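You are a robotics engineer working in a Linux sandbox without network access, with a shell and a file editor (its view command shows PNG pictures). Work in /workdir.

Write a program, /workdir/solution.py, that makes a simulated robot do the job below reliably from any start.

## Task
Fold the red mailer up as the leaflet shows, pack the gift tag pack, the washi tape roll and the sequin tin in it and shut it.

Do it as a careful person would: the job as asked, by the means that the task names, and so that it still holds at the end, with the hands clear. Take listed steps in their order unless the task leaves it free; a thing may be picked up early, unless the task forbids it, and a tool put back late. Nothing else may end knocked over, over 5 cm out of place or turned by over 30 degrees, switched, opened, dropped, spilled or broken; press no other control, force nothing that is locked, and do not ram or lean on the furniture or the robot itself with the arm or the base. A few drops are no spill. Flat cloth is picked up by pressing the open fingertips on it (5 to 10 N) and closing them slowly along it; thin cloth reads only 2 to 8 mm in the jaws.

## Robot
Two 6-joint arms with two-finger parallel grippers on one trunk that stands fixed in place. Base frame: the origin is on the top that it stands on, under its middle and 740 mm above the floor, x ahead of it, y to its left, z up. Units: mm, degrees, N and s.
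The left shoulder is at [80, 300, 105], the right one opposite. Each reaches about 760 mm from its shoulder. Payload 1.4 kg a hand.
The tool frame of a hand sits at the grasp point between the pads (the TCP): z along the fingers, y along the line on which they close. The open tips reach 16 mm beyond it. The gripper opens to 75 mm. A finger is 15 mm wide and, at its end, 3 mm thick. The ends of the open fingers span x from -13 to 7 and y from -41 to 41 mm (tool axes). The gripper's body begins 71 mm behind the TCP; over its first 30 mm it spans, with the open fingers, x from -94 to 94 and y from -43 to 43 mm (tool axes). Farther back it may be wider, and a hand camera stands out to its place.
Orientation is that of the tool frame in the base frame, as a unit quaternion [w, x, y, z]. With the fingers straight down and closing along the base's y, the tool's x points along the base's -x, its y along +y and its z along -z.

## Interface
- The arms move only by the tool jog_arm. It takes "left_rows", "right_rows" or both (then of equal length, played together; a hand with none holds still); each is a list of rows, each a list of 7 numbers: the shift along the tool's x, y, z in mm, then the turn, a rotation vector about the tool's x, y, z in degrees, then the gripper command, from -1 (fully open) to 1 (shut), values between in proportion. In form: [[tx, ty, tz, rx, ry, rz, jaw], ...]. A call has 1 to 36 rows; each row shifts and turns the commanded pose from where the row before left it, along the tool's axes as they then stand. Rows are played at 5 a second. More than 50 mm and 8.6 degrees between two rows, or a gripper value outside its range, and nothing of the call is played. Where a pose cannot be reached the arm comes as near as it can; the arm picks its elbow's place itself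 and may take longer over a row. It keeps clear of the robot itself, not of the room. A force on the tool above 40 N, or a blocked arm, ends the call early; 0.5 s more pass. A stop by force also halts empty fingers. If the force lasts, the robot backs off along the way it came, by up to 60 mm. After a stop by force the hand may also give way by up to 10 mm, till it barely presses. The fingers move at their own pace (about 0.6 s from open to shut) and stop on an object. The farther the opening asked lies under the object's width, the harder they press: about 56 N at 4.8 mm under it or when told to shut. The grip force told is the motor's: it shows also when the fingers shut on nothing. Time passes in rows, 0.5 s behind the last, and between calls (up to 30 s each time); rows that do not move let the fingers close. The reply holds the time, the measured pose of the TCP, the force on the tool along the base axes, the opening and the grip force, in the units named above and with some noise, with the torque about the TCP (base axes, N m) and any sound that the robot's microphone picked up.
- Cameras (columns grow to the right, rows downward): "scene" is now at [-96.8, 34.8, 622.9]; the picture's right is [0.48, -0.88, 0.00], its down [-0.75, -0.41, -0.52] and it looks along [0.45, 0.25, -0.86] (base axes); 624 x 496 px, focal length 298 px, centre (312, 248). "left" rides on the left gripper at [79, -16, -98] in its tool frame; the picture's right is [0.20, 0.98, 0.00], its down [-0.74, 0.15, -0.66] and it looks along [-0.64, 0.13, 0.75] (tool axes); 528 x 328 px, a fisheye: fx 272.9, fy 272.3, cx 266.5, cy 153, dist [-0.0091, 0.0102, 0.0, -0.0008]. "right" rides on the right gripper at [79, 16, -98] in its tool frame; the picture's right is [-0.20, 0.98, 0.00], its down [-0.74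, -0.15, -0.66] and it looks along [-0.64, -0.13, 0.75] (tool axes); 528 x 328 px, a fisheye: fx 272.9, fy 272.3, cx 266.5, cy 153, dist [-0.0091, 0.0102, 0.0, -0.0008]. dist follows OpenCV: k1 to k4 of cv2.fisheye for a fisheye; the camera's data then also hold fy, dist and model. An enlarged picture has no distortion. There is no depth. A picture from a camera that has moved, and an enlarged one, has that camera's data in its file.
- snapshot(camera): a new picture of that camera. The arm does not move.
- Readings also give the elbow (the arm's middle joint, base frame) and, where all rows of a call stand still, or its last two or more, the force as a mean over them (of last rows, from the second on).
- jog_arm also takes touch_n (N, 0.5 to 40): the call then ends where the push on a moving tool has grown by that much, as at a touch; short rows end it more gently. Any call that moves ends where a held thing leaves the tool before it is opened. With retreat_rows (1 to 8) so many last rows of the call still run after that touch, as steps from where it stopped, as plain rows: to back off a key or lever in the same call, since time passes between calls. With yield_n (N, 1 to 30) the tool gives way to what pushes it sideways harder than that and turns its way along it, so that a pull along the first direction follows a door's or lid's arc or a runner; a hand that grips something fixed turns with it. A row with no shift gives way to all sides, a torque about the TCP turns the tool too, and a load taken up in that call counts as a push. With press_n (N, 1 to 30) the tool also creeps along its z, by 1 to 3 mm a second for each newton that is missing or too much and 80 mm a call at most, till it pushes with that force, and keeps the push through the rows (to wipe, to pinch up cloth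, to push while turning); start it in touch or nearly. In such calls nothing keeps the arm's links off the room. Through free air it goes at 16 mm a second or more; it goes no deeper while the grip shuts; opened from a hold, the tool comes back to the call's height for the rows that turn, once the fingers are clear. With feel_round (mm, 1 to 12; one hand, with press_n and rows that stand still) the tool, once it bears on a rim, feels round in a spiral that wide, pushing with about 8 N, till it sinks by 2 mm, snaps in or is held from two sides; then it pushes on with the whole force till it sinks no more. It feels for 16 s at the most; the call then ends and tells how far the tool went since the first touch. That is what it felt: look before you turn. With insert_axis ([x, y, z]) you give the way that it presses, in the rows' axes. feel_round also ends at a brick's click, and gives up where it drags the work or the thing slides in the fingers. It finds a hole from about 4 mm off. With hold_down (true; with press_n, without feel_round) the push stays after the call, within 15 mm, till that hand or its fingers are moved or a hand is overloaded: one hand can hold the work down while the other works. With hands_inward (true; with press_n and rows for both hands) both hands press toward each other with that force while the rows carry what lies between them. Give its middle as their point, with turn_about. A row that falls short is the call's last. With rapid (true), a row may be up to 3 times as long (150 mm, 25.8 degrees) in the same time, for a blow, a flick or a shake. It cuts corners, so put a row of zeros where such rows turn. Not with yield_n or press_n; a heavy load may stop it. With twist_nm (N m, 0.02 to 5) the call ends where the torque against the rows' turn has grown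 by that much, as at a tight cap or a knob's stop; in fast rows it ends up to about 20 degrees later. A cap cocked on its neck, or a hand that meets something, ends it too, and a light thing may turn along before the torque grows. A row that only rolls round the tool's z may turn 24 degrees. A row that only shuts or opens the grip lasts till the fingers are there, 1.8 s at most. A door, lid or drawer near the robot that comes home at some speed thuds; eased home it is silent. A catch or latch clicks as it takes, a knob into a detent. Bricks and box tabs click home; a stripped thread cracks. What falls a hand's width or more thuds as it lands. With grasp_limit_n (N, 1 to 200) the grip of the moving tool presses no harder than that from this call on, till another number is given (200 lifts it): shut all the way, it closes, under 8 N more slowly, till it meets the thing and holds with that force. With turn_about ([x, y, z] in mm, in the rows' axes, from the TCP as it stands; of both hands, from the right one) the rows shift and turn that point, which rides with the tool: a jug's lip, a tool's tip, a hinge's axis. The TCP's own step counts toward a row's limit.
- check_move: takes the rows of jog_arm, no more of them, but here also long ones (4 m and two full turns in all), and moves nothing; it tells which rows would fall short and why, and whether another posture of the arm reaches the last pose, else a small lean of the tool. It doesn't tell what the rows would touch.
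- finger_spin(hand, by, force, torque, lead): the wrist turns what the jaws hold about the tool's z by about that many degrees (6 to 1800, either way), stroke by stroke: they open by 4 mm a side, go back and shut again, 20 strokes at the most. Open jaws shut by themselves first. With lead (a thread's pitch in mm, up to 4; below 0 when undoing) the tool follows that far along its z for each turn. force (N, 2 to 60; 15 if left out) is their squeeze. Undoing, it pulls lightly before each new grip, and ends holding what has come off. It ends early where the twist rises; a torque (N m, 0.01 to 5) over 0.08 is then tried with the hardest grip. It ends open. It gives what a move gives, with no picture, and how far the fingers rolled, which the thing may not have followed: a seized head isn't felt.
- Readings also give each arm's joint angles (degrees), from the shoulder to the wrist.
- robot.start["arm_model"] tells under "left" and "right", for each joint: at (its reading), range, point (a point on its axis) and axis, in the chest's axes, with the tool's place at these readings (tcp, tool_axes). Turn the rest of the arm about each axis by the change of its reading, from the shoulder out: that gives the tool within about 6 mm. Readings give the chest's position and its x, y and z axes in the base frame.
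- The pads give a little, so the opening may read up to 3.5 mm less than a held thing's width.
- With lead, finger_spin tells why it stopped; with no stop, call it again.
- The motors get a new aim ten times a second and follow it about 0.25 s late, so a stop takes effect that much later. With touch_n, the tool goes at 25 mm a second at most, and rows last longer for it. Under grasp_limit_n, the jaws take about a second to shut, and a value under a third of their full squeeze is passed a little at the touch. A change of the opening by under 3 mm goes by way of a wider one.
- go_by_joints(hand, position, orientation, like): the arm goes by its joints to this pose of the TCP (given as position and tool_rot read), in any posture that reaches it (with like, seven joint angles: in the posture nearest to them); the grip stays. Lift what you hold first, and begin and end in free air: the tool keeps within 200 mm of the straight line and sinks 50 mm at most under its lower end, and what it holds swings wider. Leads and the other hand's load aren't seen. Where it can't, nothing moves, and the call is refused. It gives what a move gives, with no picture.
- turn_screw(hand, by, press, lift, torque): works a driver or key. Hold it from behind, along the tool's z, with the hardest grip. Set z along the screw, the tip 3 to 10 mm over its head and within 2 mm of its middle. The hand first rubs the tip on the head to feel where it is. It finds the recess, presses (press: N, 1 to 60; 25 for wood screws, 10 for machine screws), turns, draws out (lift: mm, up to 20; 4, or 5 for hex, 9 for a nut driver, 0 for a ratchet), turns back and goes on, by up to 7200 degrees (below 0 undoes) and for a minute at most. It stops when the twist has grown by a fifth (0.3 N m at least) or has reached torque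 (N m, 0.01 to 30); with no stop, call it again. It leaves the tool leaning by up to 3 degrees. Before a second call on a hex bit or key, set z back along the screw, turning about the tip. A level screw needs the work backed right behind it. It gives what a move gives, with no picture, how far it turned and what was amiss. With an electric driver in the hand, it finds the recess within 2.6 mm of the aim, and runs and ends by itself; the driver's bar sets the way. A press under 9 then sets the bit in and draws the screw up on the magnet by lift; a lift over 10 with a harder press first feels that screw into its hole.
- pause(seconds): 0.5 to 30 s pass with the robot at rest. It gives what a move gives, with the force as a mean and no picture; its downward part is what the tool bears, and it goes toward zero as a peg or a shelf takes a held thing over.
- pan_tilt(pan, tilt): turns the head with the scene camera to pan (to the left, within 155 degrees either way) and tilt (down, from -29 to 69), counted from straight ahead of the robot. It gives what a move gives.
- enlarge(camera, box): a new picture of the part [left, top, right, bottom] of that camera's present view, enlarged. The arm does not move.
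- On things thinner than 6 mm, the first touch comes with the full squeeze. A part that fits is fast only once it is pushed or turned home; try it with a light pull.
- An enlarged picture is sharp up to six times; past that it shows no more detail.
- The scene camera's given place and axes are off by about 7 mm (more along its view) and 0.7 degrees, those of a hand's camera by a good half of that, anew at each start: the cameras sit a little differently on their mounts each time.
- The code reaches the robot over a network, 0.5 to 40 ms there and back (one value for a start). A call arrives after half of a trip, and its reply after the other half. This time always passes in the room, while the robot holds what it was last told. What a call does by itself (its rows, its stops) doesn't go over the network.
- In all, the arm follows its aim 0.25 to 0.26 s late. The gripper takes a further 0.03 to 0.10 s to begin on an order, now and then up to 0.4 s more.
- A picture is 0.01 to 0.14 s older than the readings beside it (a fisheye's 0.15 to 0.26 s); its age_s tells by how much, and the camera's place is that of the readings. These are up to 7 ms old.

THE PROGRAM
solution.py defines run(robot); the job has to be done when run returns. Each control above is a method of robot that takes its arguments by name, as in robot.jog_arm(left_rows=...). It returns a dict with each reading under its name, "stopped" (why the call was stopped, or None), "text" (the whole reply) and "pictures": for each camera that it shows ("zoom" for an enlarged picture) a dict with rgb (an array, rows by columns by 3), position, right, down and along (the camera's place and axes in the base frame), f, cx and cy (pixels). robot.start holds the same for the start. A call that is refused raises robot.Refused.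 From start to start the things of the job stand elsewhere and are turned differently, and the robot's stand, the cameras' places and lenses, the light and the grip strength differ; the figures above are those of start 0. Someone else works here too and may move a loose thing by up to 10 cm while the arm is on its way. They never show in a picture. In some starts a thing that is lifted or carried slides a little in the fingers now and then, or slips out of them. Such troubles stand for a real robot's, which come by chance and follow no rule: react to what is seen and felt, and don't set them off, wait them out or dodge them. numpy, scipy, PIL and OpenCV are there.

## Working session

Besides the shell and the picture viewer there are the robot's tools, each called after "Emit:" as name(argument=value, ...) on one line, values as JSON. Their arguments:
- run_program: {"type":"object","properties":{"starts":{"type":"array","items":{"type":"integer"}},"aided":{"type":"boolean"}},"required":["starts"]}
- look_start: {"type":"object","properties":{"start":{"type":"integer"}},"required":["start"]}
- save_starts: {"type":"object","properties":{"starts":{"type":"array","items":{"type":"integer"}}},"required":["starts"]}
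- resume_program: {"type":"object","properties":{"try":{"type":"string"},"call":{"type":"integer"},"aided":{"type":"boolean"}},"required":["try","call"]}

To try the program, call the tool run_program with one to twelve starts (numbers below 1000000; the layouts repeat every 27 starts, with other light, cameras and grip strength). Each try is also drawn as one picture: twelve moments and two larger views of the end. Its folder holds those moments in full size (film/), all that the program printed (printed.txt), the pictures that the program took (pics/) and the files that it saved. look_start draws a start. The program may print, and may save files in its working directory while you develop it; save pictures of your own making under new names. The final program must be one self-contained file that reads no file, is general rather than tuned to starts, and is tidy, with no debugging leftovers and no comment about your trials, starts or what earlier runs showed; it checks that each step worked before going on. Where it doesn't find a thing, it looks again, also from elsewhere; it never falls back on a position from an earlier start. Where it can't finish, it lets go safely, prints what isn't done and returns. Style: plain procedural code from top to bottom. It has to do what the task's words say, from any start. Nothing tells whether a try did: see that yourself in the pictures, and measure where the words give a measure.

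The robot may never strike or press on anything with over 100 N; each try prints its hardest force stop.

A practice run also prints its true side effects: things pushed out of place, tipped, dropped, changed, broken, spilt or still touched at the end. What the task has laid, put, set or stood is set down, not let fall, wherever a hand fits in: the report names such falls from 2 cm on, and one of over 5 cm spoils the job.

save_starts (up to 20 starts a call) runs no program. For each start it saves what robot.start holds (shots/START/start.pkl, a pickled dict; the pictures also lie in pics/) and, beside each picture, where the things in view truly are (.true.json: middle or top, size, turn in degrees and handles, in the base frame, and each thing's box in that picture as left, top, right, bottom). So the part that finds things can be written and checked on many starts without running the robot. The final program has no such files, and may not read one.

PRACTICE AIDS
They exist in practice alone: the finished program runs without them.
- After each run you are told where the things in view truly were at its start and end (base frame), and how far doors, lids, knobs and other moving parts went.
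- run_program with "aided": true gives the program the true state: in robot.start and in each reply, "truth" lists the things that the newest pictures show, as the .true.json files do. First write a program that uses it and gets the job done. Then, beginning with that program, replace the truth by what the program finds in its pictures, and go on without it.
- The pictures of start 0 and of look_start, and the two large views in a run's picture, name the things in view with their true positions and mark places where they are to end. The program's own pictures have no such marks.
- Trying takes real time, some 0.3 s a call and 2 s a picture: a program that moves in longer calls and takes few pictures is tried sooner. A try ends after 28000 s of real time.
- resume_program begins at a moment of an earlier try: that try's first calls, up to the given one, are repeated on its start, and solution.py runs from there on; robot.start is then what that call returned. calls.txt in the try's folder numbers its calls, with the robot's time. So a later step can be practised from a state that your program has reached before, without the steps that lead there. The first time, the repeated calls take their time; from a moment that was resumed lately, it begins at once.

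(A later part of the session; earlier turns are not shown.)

```bash
cd /workdir; cat my/lib.py
```

```text
import re
from contextlib import suppress
from itertools import product, takewhile

import cv2
import numpy as np
from scipy.ndimage import map_coordinates
from scipy.optimize import least_squares
from scipy.spatial.distance import cdist
from scipy.spatial.transform import Rotation as Rot
UP = np.array([0., 0., 1.])
BASE = {'left': np.array([60., 300., 0.]), 'right': np.array([60., -300., 0.])}
SIDE = {'left': 1, 'right': -1}
OTHER = {'left': 'right', 'right': 'left'}
LIMITS = np.array([[-148, 148], [-88, 118], [2, 175], [-88, 88], [-88, 88], [-118, 118]], float)
STIFF = np.array([80., 80, 60, 10, 12, 10]) * 1000
SAG = np.array([0, 0.45 / 400, 0.4 / 400, 0.35 / 100, 0.8 / 100, 0])
USUAL_ERROR = np.array([0, 0, 0, 0, 0, 0, 0, 0, 0, 0, -0.7, -0.6, 0, 0, 0, 0, 0, 0])
ERROR_SPREAD = np.array([1, 1, 1, 2, 2, 2.5, 4, 4, 2, 0.3, 0.3, 0.4, 4, 4, 4, 0.4, 0.4, 0.4])
TIP = np.array([-1., 0, 15.])
GRIPPER = [(x, k * y, z) for k in (-1, 0, 1) for x, y, z in [(0, 6, 14), (-37, 10, -15), (-95, 25, -57), (-95, 45, -72), (-95, 45, -100),
                                                            (-45, 48, -75), (5, 48, -75), (-66, 22, -195), (-22, 22, -195)]]
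HULL = {hand: np.array(GRIPPER + [(x, -m * y, -98) for x in (62, 96) for y in (0, 32)]) for hand, m in SIDE.items()}
S = {}


class Setback(Exception):
    pass


class Unfinished(Exception):
    pass


def unit(v):
    v = np.asarray(v, float)
    return v / np.sqrt(v @ v)


def rotation(degrees):
    return cv2.Rodrigues(np.radians(np.asarray(degrees, float)))[0]


def turn(axis, deg):
    return rotation(unit(axis) * deg)


def cross(a, b):
    return np.array([a[1] * b[2] - a[2] * b[1], a[2] * b[0] - a[0] * b[2], a[0] * b[1] - a[1] * b[0]])


def frame(z, x):
    z = unit(z)
    x = unit(np.asarray(x, float) - z * np.dot(x, z))
    return np.column_stack([x, cross(z, x), z])


def ik(hand, P, R):
    W = P - 166.3 * R[:, 2] - 44 * R[:, 0] - BASE[hand]
    az = np.arctan2(W[1], W[0])
    r = np.array([np.cos(az), np.sin(az), 0])
    n = cross(UP, r)
    side = np.arcsin(np.clip(R[:, 2] @ n, -1, 1))
    pitch = np.arctan2(R[:, 2] @ r, R[2, 2]) % (2 * np.pi)
    u, v = W @ r - 20 - 74 * np.sin(pitch), W[2] - 105 - 74 * np.cos(pitch)
    c = (u * u + v * v - 264 ** 2 - 252.2 ** 2) / (2 * 264 * 252.2)
    e = np.arccos(np.clip(c, -1, 1))
    sh = np.arctan2(u, v) - np.arctan2(252.2 * np.sin(e), 264 + 252.2 * np.cos(e))
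    el = e + np.radians(13.76)
    x0 = r * np.cos(pitch) - UP * np.sin(pitch)
    roll = np.arctan2(cross(x0, R[:, 0]) @ R[:, 2], x0 @ R[:, 0])
    q = np.degrees([az, sh, el, pitch - sh - el, side, roll])
    slack = min((q - LIMITS[:, 0]).min(), (LIMITS[:, 1] - q).min(), np.degrees(e) - 12 if c < 1 else -12 - 100 * (c - 1))
    return q, slack


def chain(hand, q):
    az, sh, el, wr, side, roll = np.radians(q)
    r = np.array([np.cos(az), np.sin(az), 0])
    n = cross(UP, r)
    along = lambda a: r * np.sin(a) + UP * np.cos(a)
    pitch = sh + el + wr
    shoulder = BASE[hand] + 20 * r + 105 * UP
    elbow = shoulder + 264 * along(sh)
    wrist = elbow + 252.2 * along(sh + el - np.radians(13.76))
    W = wrist + 74 * along(pitch)
    z = along(pitch) * np.cos(side) + n * np.sin(side)
    R = frame(z, turn(z, np.degrees(roll)) @ along(pitch + np.pi / 2))
    return W + 166.3 * z + 44 * R[:, 0], R, [BASE[hand], shoulder, elbow, wrist, W, W], [UP, n, n, n, -along(pitch + np.pi / 2), z]


def fk(hand, q):
    return chain(hand, q)[:2]


def clearance(hand, P, R):
    base, shoulder, elbow = chain(hand, ik(hand, P, R)[0])[2][:3]
    gaps = []
    for part, radius in [((83, -20 * SIDE[hand], -114), 11), ((-37, 0, -77), 68), ((-10, 0, -10), 40)]:
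        for a, b, thickness in [(shoulder, elbow, 50), (base, base + 95 * UP, 66)]:
            p, d = P + R @ part - a, b - a
            gaps.append(np.linalg.norm(p - np.clip(p @ d / (d @ d), 0, 1) * d) - radius - thickness)
    return min(gaps)


def room(hand, P, R):
    return min(ik(hand, P, R)[1], (clearance(hand, P, R) - 15) / 3)


def obstacle_gap(points):
    gaps = [100]
    if S.get('leaflet'):
        u, v, z = ((points - S['leaflet'][0]) @ S['leaflet'][1]).T
        gaps.append(np.max([abs(u) - 210, 0.47 * z - 0.88 * v, z - 265], 0).min())
    if S.get('board'):
        centre, B, half = S['board']
        u, v, z = abs((points - centre) @ B).T
        inner = np.maximum(u - half[0], v - half[1])
        gaps.append(np.minimum(np.maximum(inner, 10 * (z - 5)) + 10, np.maximum(inner + 22, 3 * (z - 15))).min())
    return min(gaps)


def leeway(hand, P, R):
    points = P + HULL[hand] @ R.T
    x, y, z = points.T
    pole, other_arm = np.hypot(x + 0.3 * z, y).min() - 75, np.hypot(x - 60, y + 300 * SIDE[hand]).min() - 62
    return min(room(hand, P, R), (min(obstacle_gap(points), pole, other_arm) - 12) / 3)


def spaced(hand, P, R):
    out = unit((P - BASE[hand]) * [1, 1, 0])
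    for _ in range(12):
        if clearance(hand, P, R) < 30:
            P = P + 8 * out
    return P, R


def torques(hand, q, point, F):
    P, R, joints, axes = chain(hand, q)
    return np.array([axis @ cross(P + R @ point - joint, F) for joint, axis in zip(joints, axes)])


def sagged(hand, q):
    return q + SAG * torques(hand, q, np.array([-35, 0, -110]), -UP)


def corrected(hand, q, error):
    P, R = fk(hand, q + error[:6])
    Q = rotation([error[9], error[10], 0])
    return BASE[hand] + error[6:9] + (1 + error[11] / 100) * Q @ (P - BASE[hand]), Q @ R


def true_pose(hand, P, R):
    return corrected(hand, sagged(hand, ik(hand, P, R)[0]), S['error'][hand])


def motor_pose(hand, P, R):
    p, Q = P, R
    for _ in range(3):
        got, turned = true_pose(hand, p, Q) if ik(hand, p, Q)[1] > -12 else (P, R)
        p, Q = p + P - got, R @ turned.T @ Q
    q, slack = ik(hand, p, Q)
    return (p, Q) if slack > 0 else fk(hand, np.clip(q, *LIMITS.T))


def note(r):
    S['last'] = r
    S['clicks'] = S.get('clicks', 0) + str(r.get('heard')).count('click')
    return r


def wait(seconds):
    note(S['robot'].pause(seconds=seconds))


def reading(hand):
    r = S['last']
    w, x, y, z = r[hand + '_tool_rot']
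    return np.array(r[hand + '_position'], float), Rot.from_quat([x, y, z, w]).as_matrix()


def measured(hand):
    return true_pose(hand, *reading(hand))


def force(hand):
    return np.array(S['last'][hand + '_ft_force'])


def sync(hand):
    S['cmd'][hand] = measured(hand)


def begin(robot):
    S.update(robot=robot, last=robot.start, cmd={}, jaw={}, error=dict(scene=np.zeros(6), left=USUAL_ERROR, right=USUAL_ERROR))
    for h in BASE:
        sync(h)
        S['jaw'][h] = 1 - 2 * min(robot.start[h + '_width'], 75) / 75
        if S['jaw'][h] > 0.9: S['jaw'][h] = 1
        if S['jaw'][h] < -0.97: S['jaw'][h] = -1


def blend(R0, R1, t):
    return R0 @ Rot.from_rotvec(t * Rot.from_matrix(R0.T @ R1).as_rotvec()).as_matrix()


def between(a, b, t):
    return a[0] + t * (b[0] - a[0]), blend(a[1], b[1], t)


def dense(start, poses, step, ang=7.0):
    out = []
    for a, b in zip([start, *poses], poses):
        turned = np.degrees(Rot.from_matrix(a[1].T @ b[1]).magnitude())
        n = int(max(1, np.ceil(max(np.linalg.norm(b[0] - a[0]) / step, turned / ang) - 1e-6)))
        out += [between(a, b, k / n) for k in range(1, n + 1)]
    return out


def play(paths, jaws=None, resumes=5, **opts):
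    S['jaw'].update(jaws or {})
    for h, path in paths.items():
        sl = [ik(h, *p)[1] for p in path]
        if min(sl) < 0: say('UNREACH', h, int(np.argmin(sl)), len(sl), ik(h, *path[int(np.argmin(sl))]))
    count = min(36, max(map(len, paths.values())))
    rows, before = {h + '_rows': [] for h in paths}, dict(S['cmd'])
    for h, path in paths.items():
        P0, R0 = motor_pose(h, *S['cmd'][h])
        for k in range(count):
            S['cmd'][h] = path[min(k, len(path) - 1)]
            P, R = motor_pose(h, *S['cmd'][h])
            rows[h + '_rows'].append([*map(float, R0.T @ (P - P0)), *map(float, Rot.from_matrix(R0.T @ R).as_rotvec(degrees=True)), float(S['jaw'][h])])
            P0, R0 = P, R
    try:
        r = note(S['robot'].jog_arm(**rows, **opts))
    except S['robot'].Refused as refusal:
        S['cmd'].update(before)
        raise Setback(refusal)
    short = {h: re.search(r'row (\d+).*short by ([\d.]+)', r[key]) for h in paths for key in r if key.startswith(h + ' hand out of reach')}
    if r['stopped']:
        row = re.search(r'row (\d+) \((\w+) hand', r['stopped'])
        harmless = row and ('left the tool' in r['stopped'] or row[2] not in paths)
        paths = {h: paths.get(h, [S['cmd'][h]]) for h in BASE}
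        for h in BASE:
            sync(h)
        if not (harmless and resumes):
            raise Setback(r['stopped'])
        return play({h: dense(S['cmd'][h], path[int(row[1]) - 1:] or path[-1:], 30) for h, path in paths.items()}, None, resumes - 1, **opts)
    if short:
        count = min(int(row[1]) for row in short.values())
        S['cmd'].update({h: measured(h) if h in short else path[:count][-1] for h, path in paths.items()})
        if not resumes or max(float(row[2]) for row in short.values()) > 30:
            raise Setback('out of reach')
    rest = {h: dense(S['cmd'][h], path[count:], 46, 8.3) for h, path in paths.items() if path[count:]}
    return play(rest, None, resumes - bool(short), **opts) if rest else r


def move(hand, poses, step=30, jaw=None, **opts):
    return play({hand: dense(S['cmd'][hand], poses, step)}, None if jaw is None else {hand: jaw}, **opts)


def shift(hand, d, step=30, **opts):
    P, R = S['cmd'][hand]
    return move(hand, [(P + np.asarray(d, float), R)], step, **opts)


def grip(hand, jaw, rows=3, **opts):
    return play({hand: [S['cmd'][hand]] * rows}, {hand: jaw}, **opts)


def joint_path(hand, P, R, start=None):
    start = start or S['cmd'][hand]
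    q0, q1 = ik(hand, *start)[0], ik(hand, P, R)[0]
    n = int(max(2, np.abs(q1 - q0).max() / 5))
    lowest = min(P[2], start[0][2])
    stations = [fk(hand, q0 + (q1 - q0) * k / n) for k in range(1, n)]
    return dense(start, [spaced(hand, np.r_[p[:2], max(p[2], lowest)], Q) for p, Q in stations] + [(P, R)], 44, 8.0)


def swing(hand, P, R, jaw=None):
    return play({hand: joint_path(hand, np.asarray(P, float), R)}, None if jaw is None else {hand: jaw})


def settle(hand, tol=1.0, tries=3):
    goal = S['cmd'][hand]
    for _ in range(tries):
        sync(hand)
        if np.linalg.norm(S['cmd'][hand][0] - goal[0]) < tol:
            break
        move(hand, [goal, goal])
    S['cmd'][hand] = goal


def settle_both():
    goal = dict(S['cmd'])
    for hand in BASE:
        sync(hand)
    both(goal.get, goal.get)


def pose_at(hand, p, R, F=None, tip=TIP):
    P = np.asarray(p, float) - R @ tip
    if F is None:
        return P, R
    q = ik(hand, P, R)[0]
    return fk(hand, q + np.degrees(torques(hand, q, tip, F) / STIFF))


def leaning(hand, p, tilt, roll=0):
    r = unit((np.asarray(p) - BASE[hand]) * [1, 1, 0])
    z = -UP * np.cos(np.radians(tilt)) + r * np.sin(np.radians(tilt))
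    return frame(z, turn(z, roll) @ -r)


def both(*stations, step=30, jaw=None, **opts):
    paths, at = {h: [] for h in BASE}, dict(S['cmd'])
    for station in stations:
        goal = {h: station(h) for h in BASE}
        n = max(len(dense(at[h], [goal[h]], step)) for h in BASE)
        for h in BASE:
            paths[h] += [between(at[h], goal[h], k / n) for k in range(1, n + 1)]
        at = goal
    return play(paths, None if jaw is None else dict.fromkeys(BASE, jaw), **opts)


def panel_table():
    span = lambda x, y0, y1: [(-x, y0), (x, y0), (x, y1), (-x, y1)]
    table = {'floor': (None, 0, (0, 0), span(98.3, -61.5, 61.5)),
             'front': ('floor', 61.5, (0, -1), span(95, -125.5, -61.5)),
             'back': ('floor', 61.5, (0, 1), span(95, 61.5, 126.5)),
             'lid': ('back', 126.5, (0, 1), span(87, 126.5, 245.7)),
             'tuck': ('lid', 245.7, (0, 1), [(-81, 245.7), (81, 245.7), (81, 286), (76, 298), (64, 304), (-64, 304), (-76, 298), (-81, 286)])}
    for s in (1, -1):
        side = lambda points, t=1: [(s * x, t * y) for x, y in points]
        ear = [(95, 64), (150.5, 64), (150.5, 108), (125, 122), (95, 124)]
        table.update({('front ear', s): ('front', 95, (s, 0), side(ear, -1)),
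                      ('back ear', s): ('back', 95, (s, 0), side(ear)),
                      ('wing', s): ('lid', 87, (s, 0), side([(87, 127), (105, 133), (125, 152), (141, 177), (141, 219), (87, 239)])),
                      ('outer', s): ('floor', 98.3, (s, 0), side([(98.3, -61.5), (163.3, -61.5), (163.3, 61.5), (98.3, 61.5)])),
                      ('top', s): (('outer', s), 163.3, (s, 0), side([(163.3, -58), (170.1, -58), (170.1, 58), (163.3, 58)])),
                      ('inner', s): (('top', s), 170.1, (s, 0), side([(170.1, -58), (231, -55.5), (231, 55.5), (170.1, 58)]))})
    return {k: (parent, at, np.array([*d, 0.]), np.array([(x, y, 1.5) for x, y in outline])) for k, (parent, at, d, outline) in table.items()}


PANELS = panel_table()


def twist(point, axis):
    K = np.zeros((4, 4))
    K[:3, :3] = np.cross(np.eye(3), axis)
    K[:3, 3] = cross(point, axis)
    return K


HINGES = {name: twist(d * at + 1.5 * UP, cross(d, UP) if parent else UP) for name, (parent, at, d, _) in PANELS.items()}


def fold(box):
    placed = {}
    for name, (parent, *_) in PANELS.items():
        K, angle = HINGES[name], np.radians(box.get(name, 0) if parent else box['yaw'])
        M = np.eye(4) + np.multiply.outer(np.sin(angle), K) + np.multiply.outer(1 - np.cos(angle), K @ K)
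        if not parent:
            M[..., 0, 3], M[..., 1, 3] = box['x'], box['y']
        placed[name] = placed[parent] @ M if parent else M
    return {name: (M[..., :3, :3], M[..., :3, 3]) for name, M in placed.items()}


def on(box, name, x, y, z=1.5):
    R, t = fold(box)[name]
    return t + R @ np.array([x, y, z], float)


def tool(hand, p, z, y):
    z = unit(z)
    return max((frame(z, cross(s * np.asarray(y, float), z)) for s in (1, -1)), key=lambda R: ik(hand, *pose_at(hand, p, R))[1])


def lean(d, deg):
    return -UP * np.cos(np.radians(deg)) + unit(d) * np.sin(np.radians(deg))


def tip_of(hand, tip=TIP):
    P, R = measured(hand)
    return P + R @ tip


def press(hand, p, R, newtons, aside=0):
    move(hand, [pose_at(hand, p + 12 * UP, R)], step=20)
    settle(hand, tries=1)
    move(hand, [pose_at(hand, p, R), pose_at(hand, p, R, -4 * UP)], step=8)
    p = tip_of(hand)
    move(hand, [pose_at(hand, p, R, -newtons * UP), pose_at(hand, p, R, aside - newtons * UP)], step=12)
    S['held', hand] = p, R


def unpress(hand, rise=40):
    p, R = tip_of(hand), S.pop(('held', hand))[1]
    move(hand, [pose_at(hand, p, R), pose_at(hand, p + rise * UP, R)], step=15)
```

```bash
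cd /workdir; sed -n 1,380p my/ops.py
```

```text
def jaw_for(gap):
    return 1 - gap / 37.5


def home(hand):
    p = np.array([290., SIDE[hand] * 300, 120])
    return pose_at(hand, p, leaning(hand, p, 15))


def axes(box):
    B = turn(UP, box['yaw'])
    return B[:, 0], B[:, 1]


def nearest_first(p):
    return sorted(BASE, key=lambda hand: np.linalg.norm(p - BASE[hand]))


def near_end(box, hand, x):
    return x * np.sign(axes(box)[0] @ (BASE[hand] - inside(box, 0, 0, 0)))


def pinching(hand):
    return 1 < S['last'][hand + '_width'] < 6 or DRY


def back_off(hand, by=70):
    P, R = S['cmd'][hand]
    move(hand, [(P - by * R[:, 2], R)])


def reach(hand, p, R, jaw, by=70, tip=TIP):
    swing(hand, *pose_at(hand, p - by * R[:, 2], R, tip=tip), jaw=jaw)


def pad_of(R, facing, gap):
    return TIP - np.sign(R[:, 1] @ facing) * np.array([0, gap / 2, 0])


def slide(box, goal):
    d = inside(goal, 0, 0, 0) - inside(box, 0, 0, 0)
    d *= min(1.7, 190 / np.linalg.norm(d))

    def merit(choice):
        hand, p, R = choice
        return min(3, *(leeway(hand, *pose_at(hand, q, R)) for q in (p, p + 50 * UP, p + d, p + d + 40 * UP)))

    spots = [(hand, inside(box, x, y, 3)) for hand in nearest_first(inside(box, 0, 0, 0))
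             for x, y in [(0, 0), (0, 95), (0, 186), (130, 0), (-130, 0)]]
    hand, p, R = max(((hand, p, leaning(hand, p + d / 2, tilt)) for hand, p in spots for tilt in (0, 8, 15)), key=merit)
    reach(hand, p + 20 * UP, R, 1, 30)
    p = land(hand, p, R)
    st(hand, 'touch')
    move(hand, [pose_at(hand, p + d * k, R, -4 * UP + 4 * unit(d)) for k in (0, 0.5, 1)], step=12)
    st(hand, 'slid')
    S['held', hand] = p, R
    unpress(hand, 50)


def pivoted(box, degrees):
    pivot = inside(box, 0, -70, 0)
    x, y, _ = pivot + turn(UP, degrees) @ (inside(box, 0, 0, 0) - pivot)
    return dict(x=x, y=y, yaw=box['yaw'] + degrees)


def shove(box, degrees):
    m, stops = np.sign(degrees), [pivoted(box, a) for a in np.linspace(0, degrees, 6)]
    p, middle = inside(box, 104 * m, 268, 0), inside(stops[2], 80 * m, 264, 0)
    hand = nearest_first(middle)[0]
    R = max((leaning(hand, middle, tilt) for tilt in (15, 25, 35)), key=lambda R: min(6, leeway(hand, *pose_at(hand, p + 3 * UP, R))))
    reach(hand, p + 20 * UP, R, 1, 30)
    land(hand, p, R)
    for stop in stops:
        move(hand, [pose_at(hand, inside(stop, 82 * m, 264, tip_of(hand)[2]), R, -4 * UP - 1.5 * m * axes(stop)[0])], step=8)
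        st(hand, 'shove'); expect(0, 'shove', **stop)
    S['held', hand] = p, R
    unpress(hand, 50)


def land(hand, p, R, tip=TIP):
    p = p * [1, 1, 0]
    move(hand, [pose_at(hand, p + 14 * UP, R, None, tip)])
    settle(hand, tries=1)
    move(hand, [pose_at(hand, p - 6 * UP, R, None, tip)], step=5)
    return p + tip_of(hand, tip)[2] * UP


def flap_edge(box, flap, x):
    _, _, d, outline = PANELS[flap]
    return inside(box, x, d[1] * (outline @ d).max(), 0), -turn(UP, box['yaw']) @ d


def flip_grasp(hand, box, flap, x, deg, leans=(0, 6, -6, 12, -12, 18, -18)):
    edge, inward = flap_edge(box, flap, x)
    across, options = cross(UP, inward), []
    for aside in leans:
        for s in (1, -1):
            R = turn(inward, aside) @ frame(-UP, s * across)
            poses = [pose_at(hand, edge + 74 * inward + h * UP, turn(across, a) @ R, None, pad_of(R, -inward, 74)) for a, h in [(-7, 33), (-7, 3), (deg / 2, 43), (deg, 3)]]
            P, Q = poses[-1]
            ease = min((P + HULL[hand] @ Q.T)[HULL[hand][:, 2] < -50, 2].min() / 3 - 4, *(leeway(hand, *pose) for pose in poses))
            options.append((min(ease, 4) - abs(aside) / 100 + min(ik(hand, *pose)[1] for pose in poses) / 1000, R))
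    return max(options, key=lambda option: option[0])


def flip(hand, box, flap, x, deg, dip, squeeze):
    edge, inward = flap_edge(box, flap, x)
    tipped = lambda a, R: turn(cross(UP, inward), a) @ R
    ease, R = flip_grasp(hand, box, flap, x, deg); say('flip ease', hand, ease, R[:, 2])
    pusher, anchor = pad_of(R, inward, 74), pad_of(R, -inward, 74)
    swing(hand, *pose_at(hand, edge - 9 * inward + 35 * UP, tipped(-7, R), None, pusher), jaw=jaw_for(74))
    p = land(hand, edge - 9 * inward, tipped(-7, R), pusher)
    move(hand, [pose_at(hand, p + k * inward, tipped(-7, R), -3 * UP + 1.5 * inward, pusher) for k in (0, 18)], step=5)
    st(hand, 'abut', pusher); expect(0, 'abut')
    p = tip_of(hand, pusher) + 74 * inward + 3 * UP
    at = lambda a, n: pose_at(hand, p, tipped(a, R), 2 * inward - n * UP, anchor)
    move(hand, [at(-dip, 6), at(-dip, 16)], step=6)
    st(hand, 'anchored', anchor); st(hand, '', pusher)
    r = grip(hand, 1, 6, grasp_limit_n=12)
    gap = r[hand + '_width']
    p, anchor = p - (74 - gap) / 2 * inward, pad_of(R, -inward, gap)
    st(hand, 'squeezed', anchor); say(r[hand + '_finger_force'])
    try:
        for group in np.array_split(np.linspace(-2, deg, 24), 4):
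            if S['last'][hand + '_width'] < 53 and not DRY:
                break
            move(hand, [at(a, 20) for a in group], grasp_limit_n=squeeze if group[0] > 0 else 12)
            st(hand, 'flip', anchor); say('g', S['last'][hand + '_finger_force']); expect(0, 'flip', **{flap: group[-1] + 4})
        else:
            wait(2)
            move(hand, [at(0.45 * deg, 20)], step=10)
    except Setback:
        pass
    R = measured(hand)[1]
    move(hand, [pose_at(hand, tip_of(hand, anchor) + 2 * UP, R, None, anchor)] * 3, jaw=-1, grasp_limit_n=200)
    anchor = pad_of(R, -inward, 75)
    move(hand, [pose_at(hand, p + 14 * UP, R, None, anchor), pose_at(hand, p + 45 * UP, R, None, anchor)], step=12)
    st(hand, 'flipped', anchor); expect(0, 'flipped', **{flap: deg / 2})


def pinch_front(hand, box, x, R):
    angle = np.radians(box['front'])
    edge_y, edge_z = -61.5 - 64 * np.cos(angle), 1.5 + 64 * np.sin(angle)
    depth = min(26, edge_z - 7)
    p = inside(box, x, max(edge_y + 27, -88), edge_z - depth)
    reach(hand, p, R, -1, depth + 25)
    move(hand, [pose_at(hand, p + 12 * UP, R)])
    settle(hand, tries=1)
    move(hand, [pose_at(hand, p, R)], step=10)
    st(hand, 'astride'); expect(0, 'astride')
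    grip(hand, 1, 5, grasp_limit_n=16)
    st(hand, 'closing')
    move(hand, [pose_at(hand, inside(box, x, -68, 66 - depth), R)], step=5)
    grip(hand, 1, 3, grasp_limit_n=200)
    st(hand, 'gripped'); expect(0, 'gripped', front=88)


def carried(box, route, P, R):
    P, R = (P - inside(box, 0, 0, 0)) @ turn(UP, box['yaw']), turn(UP, -box['yaw']) @ R
    return [(inside(stop, *P), turn(UP, stop['yaw']) @ R) for stop in route]


def carry_grasp(hand, box, route):
    ex, ey = axes(box)
    options = []
    for aside in (0, 10, -10, 20, -20):
        for s in (1, -1):
            R = turn(ey, aside) @ frame(-UP, s * ex)
            paths = [carried(box, route, *pose_at(hand, inside(box, near_end(box, hand, 24), y, z), R)) for y, z in [(-64, 45), (-90, 75)]]
            ease = np.minimum.accumulate([min(leeway(hand, *a), leeway(hand, *b)) for a, b in zip(*paths)])
            count = max(2, (ease > 0).sum())
            options.append((10 * count + min(ease[count - 1], 6) - abs(aside) / 100 + min(ik(hand, *pose)[1] for pose in paths[0]) / 1000, hand, R, route[:count]))
    return max(options, key=lambda option: option[0])


def carry(hand, box, R, route):
    ey = axes(box)[1]
    pinch_front(hand, box, near_end(box, hand, 24), R)
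    p = tip_of(hand)
    p = p + (-64 - (p - inside(box, 0, 0, 0)) @ ey) * ey + 4 * UP
    poses = carried(box, route, *pose_at(hand, p, R))
    move(hand, [(P - k * axes(stop)[1], Q) for (P, Q), stop, k in zip(poses, route, np.linspace(0, 10, len(route)))], step=20)
    settle(hand, tries=1)
    shift(hand, -4 * UP)
    st(hand, 'carried'); expect(0, 'carried', **route[-1])
    P, R = S['cmd'][hand]
    move(hand, [(P - 18 * axes(route[-1])[1], R)] * 3, jaw=-1)
    back_off(hand, 40)
    st(hand, 'left'); expect(0, 'left', front=44)


def hold_wall(box, hand, goal):
    ex, ey = axes(box)
    m = -SIDE[hand]
    y = -61.5 - 32 * np.cos(np.radians(box['front']))
    p = on(box, 'floor', 35 * m, y, 22)
    R = tool(hand, p, lean(-m * ex, 32), ey)
    reach(hand, p, R, -1, 70)
    move(hand, [pose_at(hand, p, R)], step=15)
    settle(hand, tries=1)
    st(hand, 'astride'); expect(0, 'astride')
    R = turn(ex, 7) @ R
    move(hand, [pose_at(hand, p + (-64 - y) * 0.6 * ey + 4 * UP, R)] * 2, jaw=0)
    grip(hand, 1, 3, grasp_limit_n=16)
    grip(hand, 1, 2, grasp_limit_n=200)
    z = tip_of(hand)[2]
    p, R = on(goal, 'floor', 35 * m, -64.5, z), turn(UP, goal['yaw'] - box['yaw']) @ R
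    move(hand, [pose_at(hand, p + 6 * UP, R)], step=15)
    settle(hand, tries=1)
    move(hand, [pose_at(hand, p, R), pose_at(hand, p, R, -14 * UP)], step=10)
    S['held', hand] = p, R
    st(hand, 'held'); expect(0, 'held', front=83, **goal)


def fold_ear(box, hand, wall):
    ex, ey = axes(box)
    m, d = -SIDE[hand], PANELS[wall][2][1]
    ear = (wall + ' ear', m)
    spot = lambda a, r, off=0: on({**box, ear: a}, ear, m * (95 + r), d * 88, -off)
    R = frame(lean(-m * ex, 56), -ey) if d > 0 else tool(hand, spot(0, 40), lean(-m * ex, 54), ey)
    swung = lambda a: turn(UP, -m * (d > 0) * np.clip((a - 30) / 2.2, 0, 42)) @ R
    start = box.get(ear, 0)
    reach(hand, spot(start, 46, 16), R, 1, 60)
    move(hand, [pose_at(hand, spot(start, 46, 16), R)])
    settle(hand, tries=1)
    st(hand, 'by'); expect(0, 'by')
    for group in [(20, 45), (70, 95), (120, 148)]:
        move(hand, [pose_at(hand, spot(a, 42), swung(a), 3 * unit(spot(a, 42, -1) - spot(a, 42))) for a in group], step=8)
        st(hand, 'ear'); expect(0, 'ear', **{wall[0] + 'e_' + 'pm'[m < 0]: group[-1]})
    wait(5); st(hand, '5s')
    move(hand, [pose_at(hand, spot(a, r), swung(a)) for a, r in [(130, 46), (95, 50), (60, 60)]], step=15)
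    back_off(hand, 50)
    st(hand, 'free'); expect(0, 'free', **{wall[0] + 'e_' + 'pm'[m < 0]: 88})


def square_back(box, hand, seconds):
    ex, ey = axes(box)
    m = -SIDE[hand]
    R = frame(lean(-m * ex, 60), -ey)
    at = lambda x, y, z, F=None: pose_at(hand, on(box, 'floor', m * x, y, z), R, F)
    swing(hand, *at(135, 105, 55), jaw=1)
    move(hand, [at(80, 105, 36)], step=15)
    st(hand, 'behind'); expect(0, 'behind')
    move(hand, [at(80, 68, 40, -2 * ey), at(80, 66, 40, -5 * ey)], step=8)
    wait(seconds); st(hand, 'square'); expect(0, 'square', back=90)
    move(hand, [at(80, 66, 40), at(85, 88, 40), at(150, 88, 50)], step=8)
    st(hand, 'free'); expect(0, 'free', back=85)


def sideways(box, hand, tilt, forward=0):
    ex, ey = axes(box)
    return turn(ex, forward) @ frame(lean(SIDE[hand] * ex, tilt), -ey)


def upright_front(box, hand):
    ex, ey = axes(box)
    p, R = S['held', hand]
    p, R = S['held', hand] = p + 3 * ey, turn(ex, -8) @ R
    move(hand, [pose_at(hand, p, R), pose_at(hand, p, R, -14 * UP)], step=8)
    st(hand, 'upright'); expect(0, 'upright', front=90)


def roll_side(box, hand):
    holder, m = OTHER[hand], -SIDE[hand]
    held, square = S['held', holder]
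    pivot, Q = inside(box, -98 * m, 0, 0), turn(axes(box)[1], -9 * m)
    below = lambda x: pose_at(hand, inside(box, x * m, 0, 14), sideways(box, hand, 56))
    reach(hand, inside(box, 250 * m, 0, 14), sideways(box, hand, 56), 1, 30)
    move(holder, [pose_at(holder, held, square), pose_at(holder, pivot + Q @ (held - pivot) + 3 * UP, Q @ square)], step=8)
    move(hand, [below(250)])
    settle(hand, tries=1)
    st(hand, 'tilted')
    move(hand, [below(208)], step=10)
    st(hand, 'under'); expect(0, 'under')
    upright_front(box, holder)

    def at(o, t, i, tilt, forward, newtons, tip=TIP):
        shape = {**box, ('outer', m): o, ('top', m): t, ('inner', m): i}
        return pose_at(hand, on(shape, ('inner', m), 208 * m, -5, 0), sideways(box, hand, tilt, forward), newtons * fold(shape)['inner', m][0][:, 2], tip)

    for shapes in [[(20, 3, 5, 56, 0, 1), (40, 5, 10, 52, 0, 1)], [(62, 8, 12, 45, 5, 2), (82, 12, 18, 35, 12, 2)], [(85, 25, 30, 20, 20, 3), (85, 40, 45, 5, 25, 4)]]:
        move(hand, [at(*s) for s in shapes], step=8)
        o, t, i = shapes[-1][:3]
        st(hand, 'roll'); expect(0, 'roll', **{k + '_' + 'pm'[m < 0]: v for k, v in dict(outer=o, top=t, inner=i).items()})
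    for newtons in (7, 0):
        if abs((tip_of(hand) - inside(box, 0, 0, 0)) @ axes(box)[0]) < 85:
            break
        if not newtons:
            raise Setback('the side wall does not roll over')
        move(hand, [at(82, 12, 18, 35, 12, 2), at(85, 25, 30, 20, 20, newtons), at(85, 40, 45, 5, 25, newtons)], step=8); st(hand, 'again')
    for gap in (20, 40, 58):
        move(hand, [at(85, 40, 45, 0, 25, 4, pad_of(sideways(box, hand, 0, 25), m * axes(box)[0], gap))] * 2, jaw=jaw_for(gap))
    st(hand, 'open'); expect(0, 'open')


def catch_side(box, hand):
    m = -SIDE[hand]
    out, start = m * axes(box)[0], box['outer', m]
    upright_front(box, OTHER[hand])

    def at(angle, off, newtons=0):
        R = sideways(box, hand, np.clip(98 - angle, 0, 58), 25)
        p = on({**box, ('outer', m): angle}, ('outer', m), 148 * m, -5, 0)
        return pose_at(hand, p + off * out, R, -newtons * out, pad_of(R, -out, 72))

    reach(hand, inside(box, 250 * m, 0, 40), sideways(box, hand, 56), jaw_for(72), 30)
    move(hand, [at(start, 60), at(start, 20)], step=15)
    settle(hand, tries=1)
    st(hand, 'by'); expect(0, 'by')
    for angle in np.linspace(start, 88, 4)[1:]:
        move(hand, [at(angle, 0, 2)], step=8)
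        st(hand, 'catch'); expect(0, 'catch', **{'outer_' + 'pm'[m < 0]: angle})


def comb_side(box, hand):
    m, R = -SIDE[hand], sideways(box, hand, 0, 25)
    for z, gap in [(55, 58), (40, 50), (30, 40), (24, 32)]:
        move(hand, [pose_at(hand, inside(box, 104 * m, -5, z), R, -3 * UP, pad_of(R, -m * axes(box)[0], gap))], step=5, jaw=jaw_for(gap))
        st(hand, 'comb'); expect(0, 'comb')


def lock_side(box, hand):
    at = lambda z, F=None: pose_at(hand, inside(box, -94 * SIDE[hand], 17, z), sideways(box, hand, 0, 42), F)
    clicks = S['clicks']
    for newtons in (6, 6, 12):
        move(hand, [at(24)], step=6)
        for _ in range(7):
            squeezed = grip(hand, 1, 3, grasp_limit_n=200)[hand + '_width']; st(hand, 'squeeze')
            if squeezed <= 11.5:
                break
            grip(hand, 1, 3, grasp_limit_n=5)
        if not 6 < squeezed <= 11.5 and not DRY:
            break
        if grip(hand, 1, 3, grasp_limit_n=newtons)[hand + '_finger_force'] > newtons + 9:
            grip(hand, jaw_for(13))
            grip(hand, 1, 6, grasp_limit_n=newtons); st(hand, 'regrip')
        move(hand, [at(9)], step=3); st(hand, 'drag')
        move(hand, [at(9, -18 * UP)], step=3); st(hand, 'drag')
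        expect(0, 'pinch', **{k + '_' + 'pm'[SIDE[hand] > 0]: 90 for k in ('outer', 'top', 'inner')})
        move(hand, [at(9)], step=10)
        grip(hand, jaw_for(14)); st(hand, 'eased')
        if DRY or S['clicks'] > clicks:
            break
        move(hand, [at(36)], step=8)
    grip(hand, jaw_for(36 if S['clicks'] > clicks else 70), grasp_limit_n=200)
    move(hand, [pose_at(hand, inside(box, -94 * SIDE[hand], -43, 90), sideways(box, hand, 0, 25))])
    st(hand, 'done')


def unload(hand):
    R = S.pop(('held', hand), measured(hand))[1]
    move(hand, [pose_at(hand, tip_of(hand), R)], step=15)


def set_down(hand):
    if S.pop(('load', hand), False) and S['last'][hand + '_width'] > 12:
        shift(hand, -tip_of(hand)[2] * UP, step=5, touch_n=8)


def part_fingers(hand):
    width = S['last'][hand + '_width']
    if width > 0.8 or DRY:
        grip(hand, jaw_for(np.clip(width + 12, 40, 75)), grasp_limit_n=200); expect(0, 'parted', **({'front': 50} if abs(S['box'].get(('inner', 1), 0)) < 45 and S['box'].get('front', 0) > 70 else {}))


def let_go(hand):
    unload(hand)
    part_fingers(hand)
    leave(hand)


def leave(hand):
    p, R = tip_of(hand), S['cmd'][hand][1]
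    p[2] = max(p[2], 105)
    away = [pose_at(hand, p + [0, 40 * SIDE[hand], 0], R), pose_at(hand, p + [-20, 170 * SIDE[hand], 0], R)]
    first, *rest = [spaced(hand, *pose) for pose in dense(S['cmd'][hand], away, 30)]
    move(hand, [first, *takewhile(lambda pose: ik(hand, *pose)[1] > -3, rest)], step=44)
    swing(hand, *home(hand))
```

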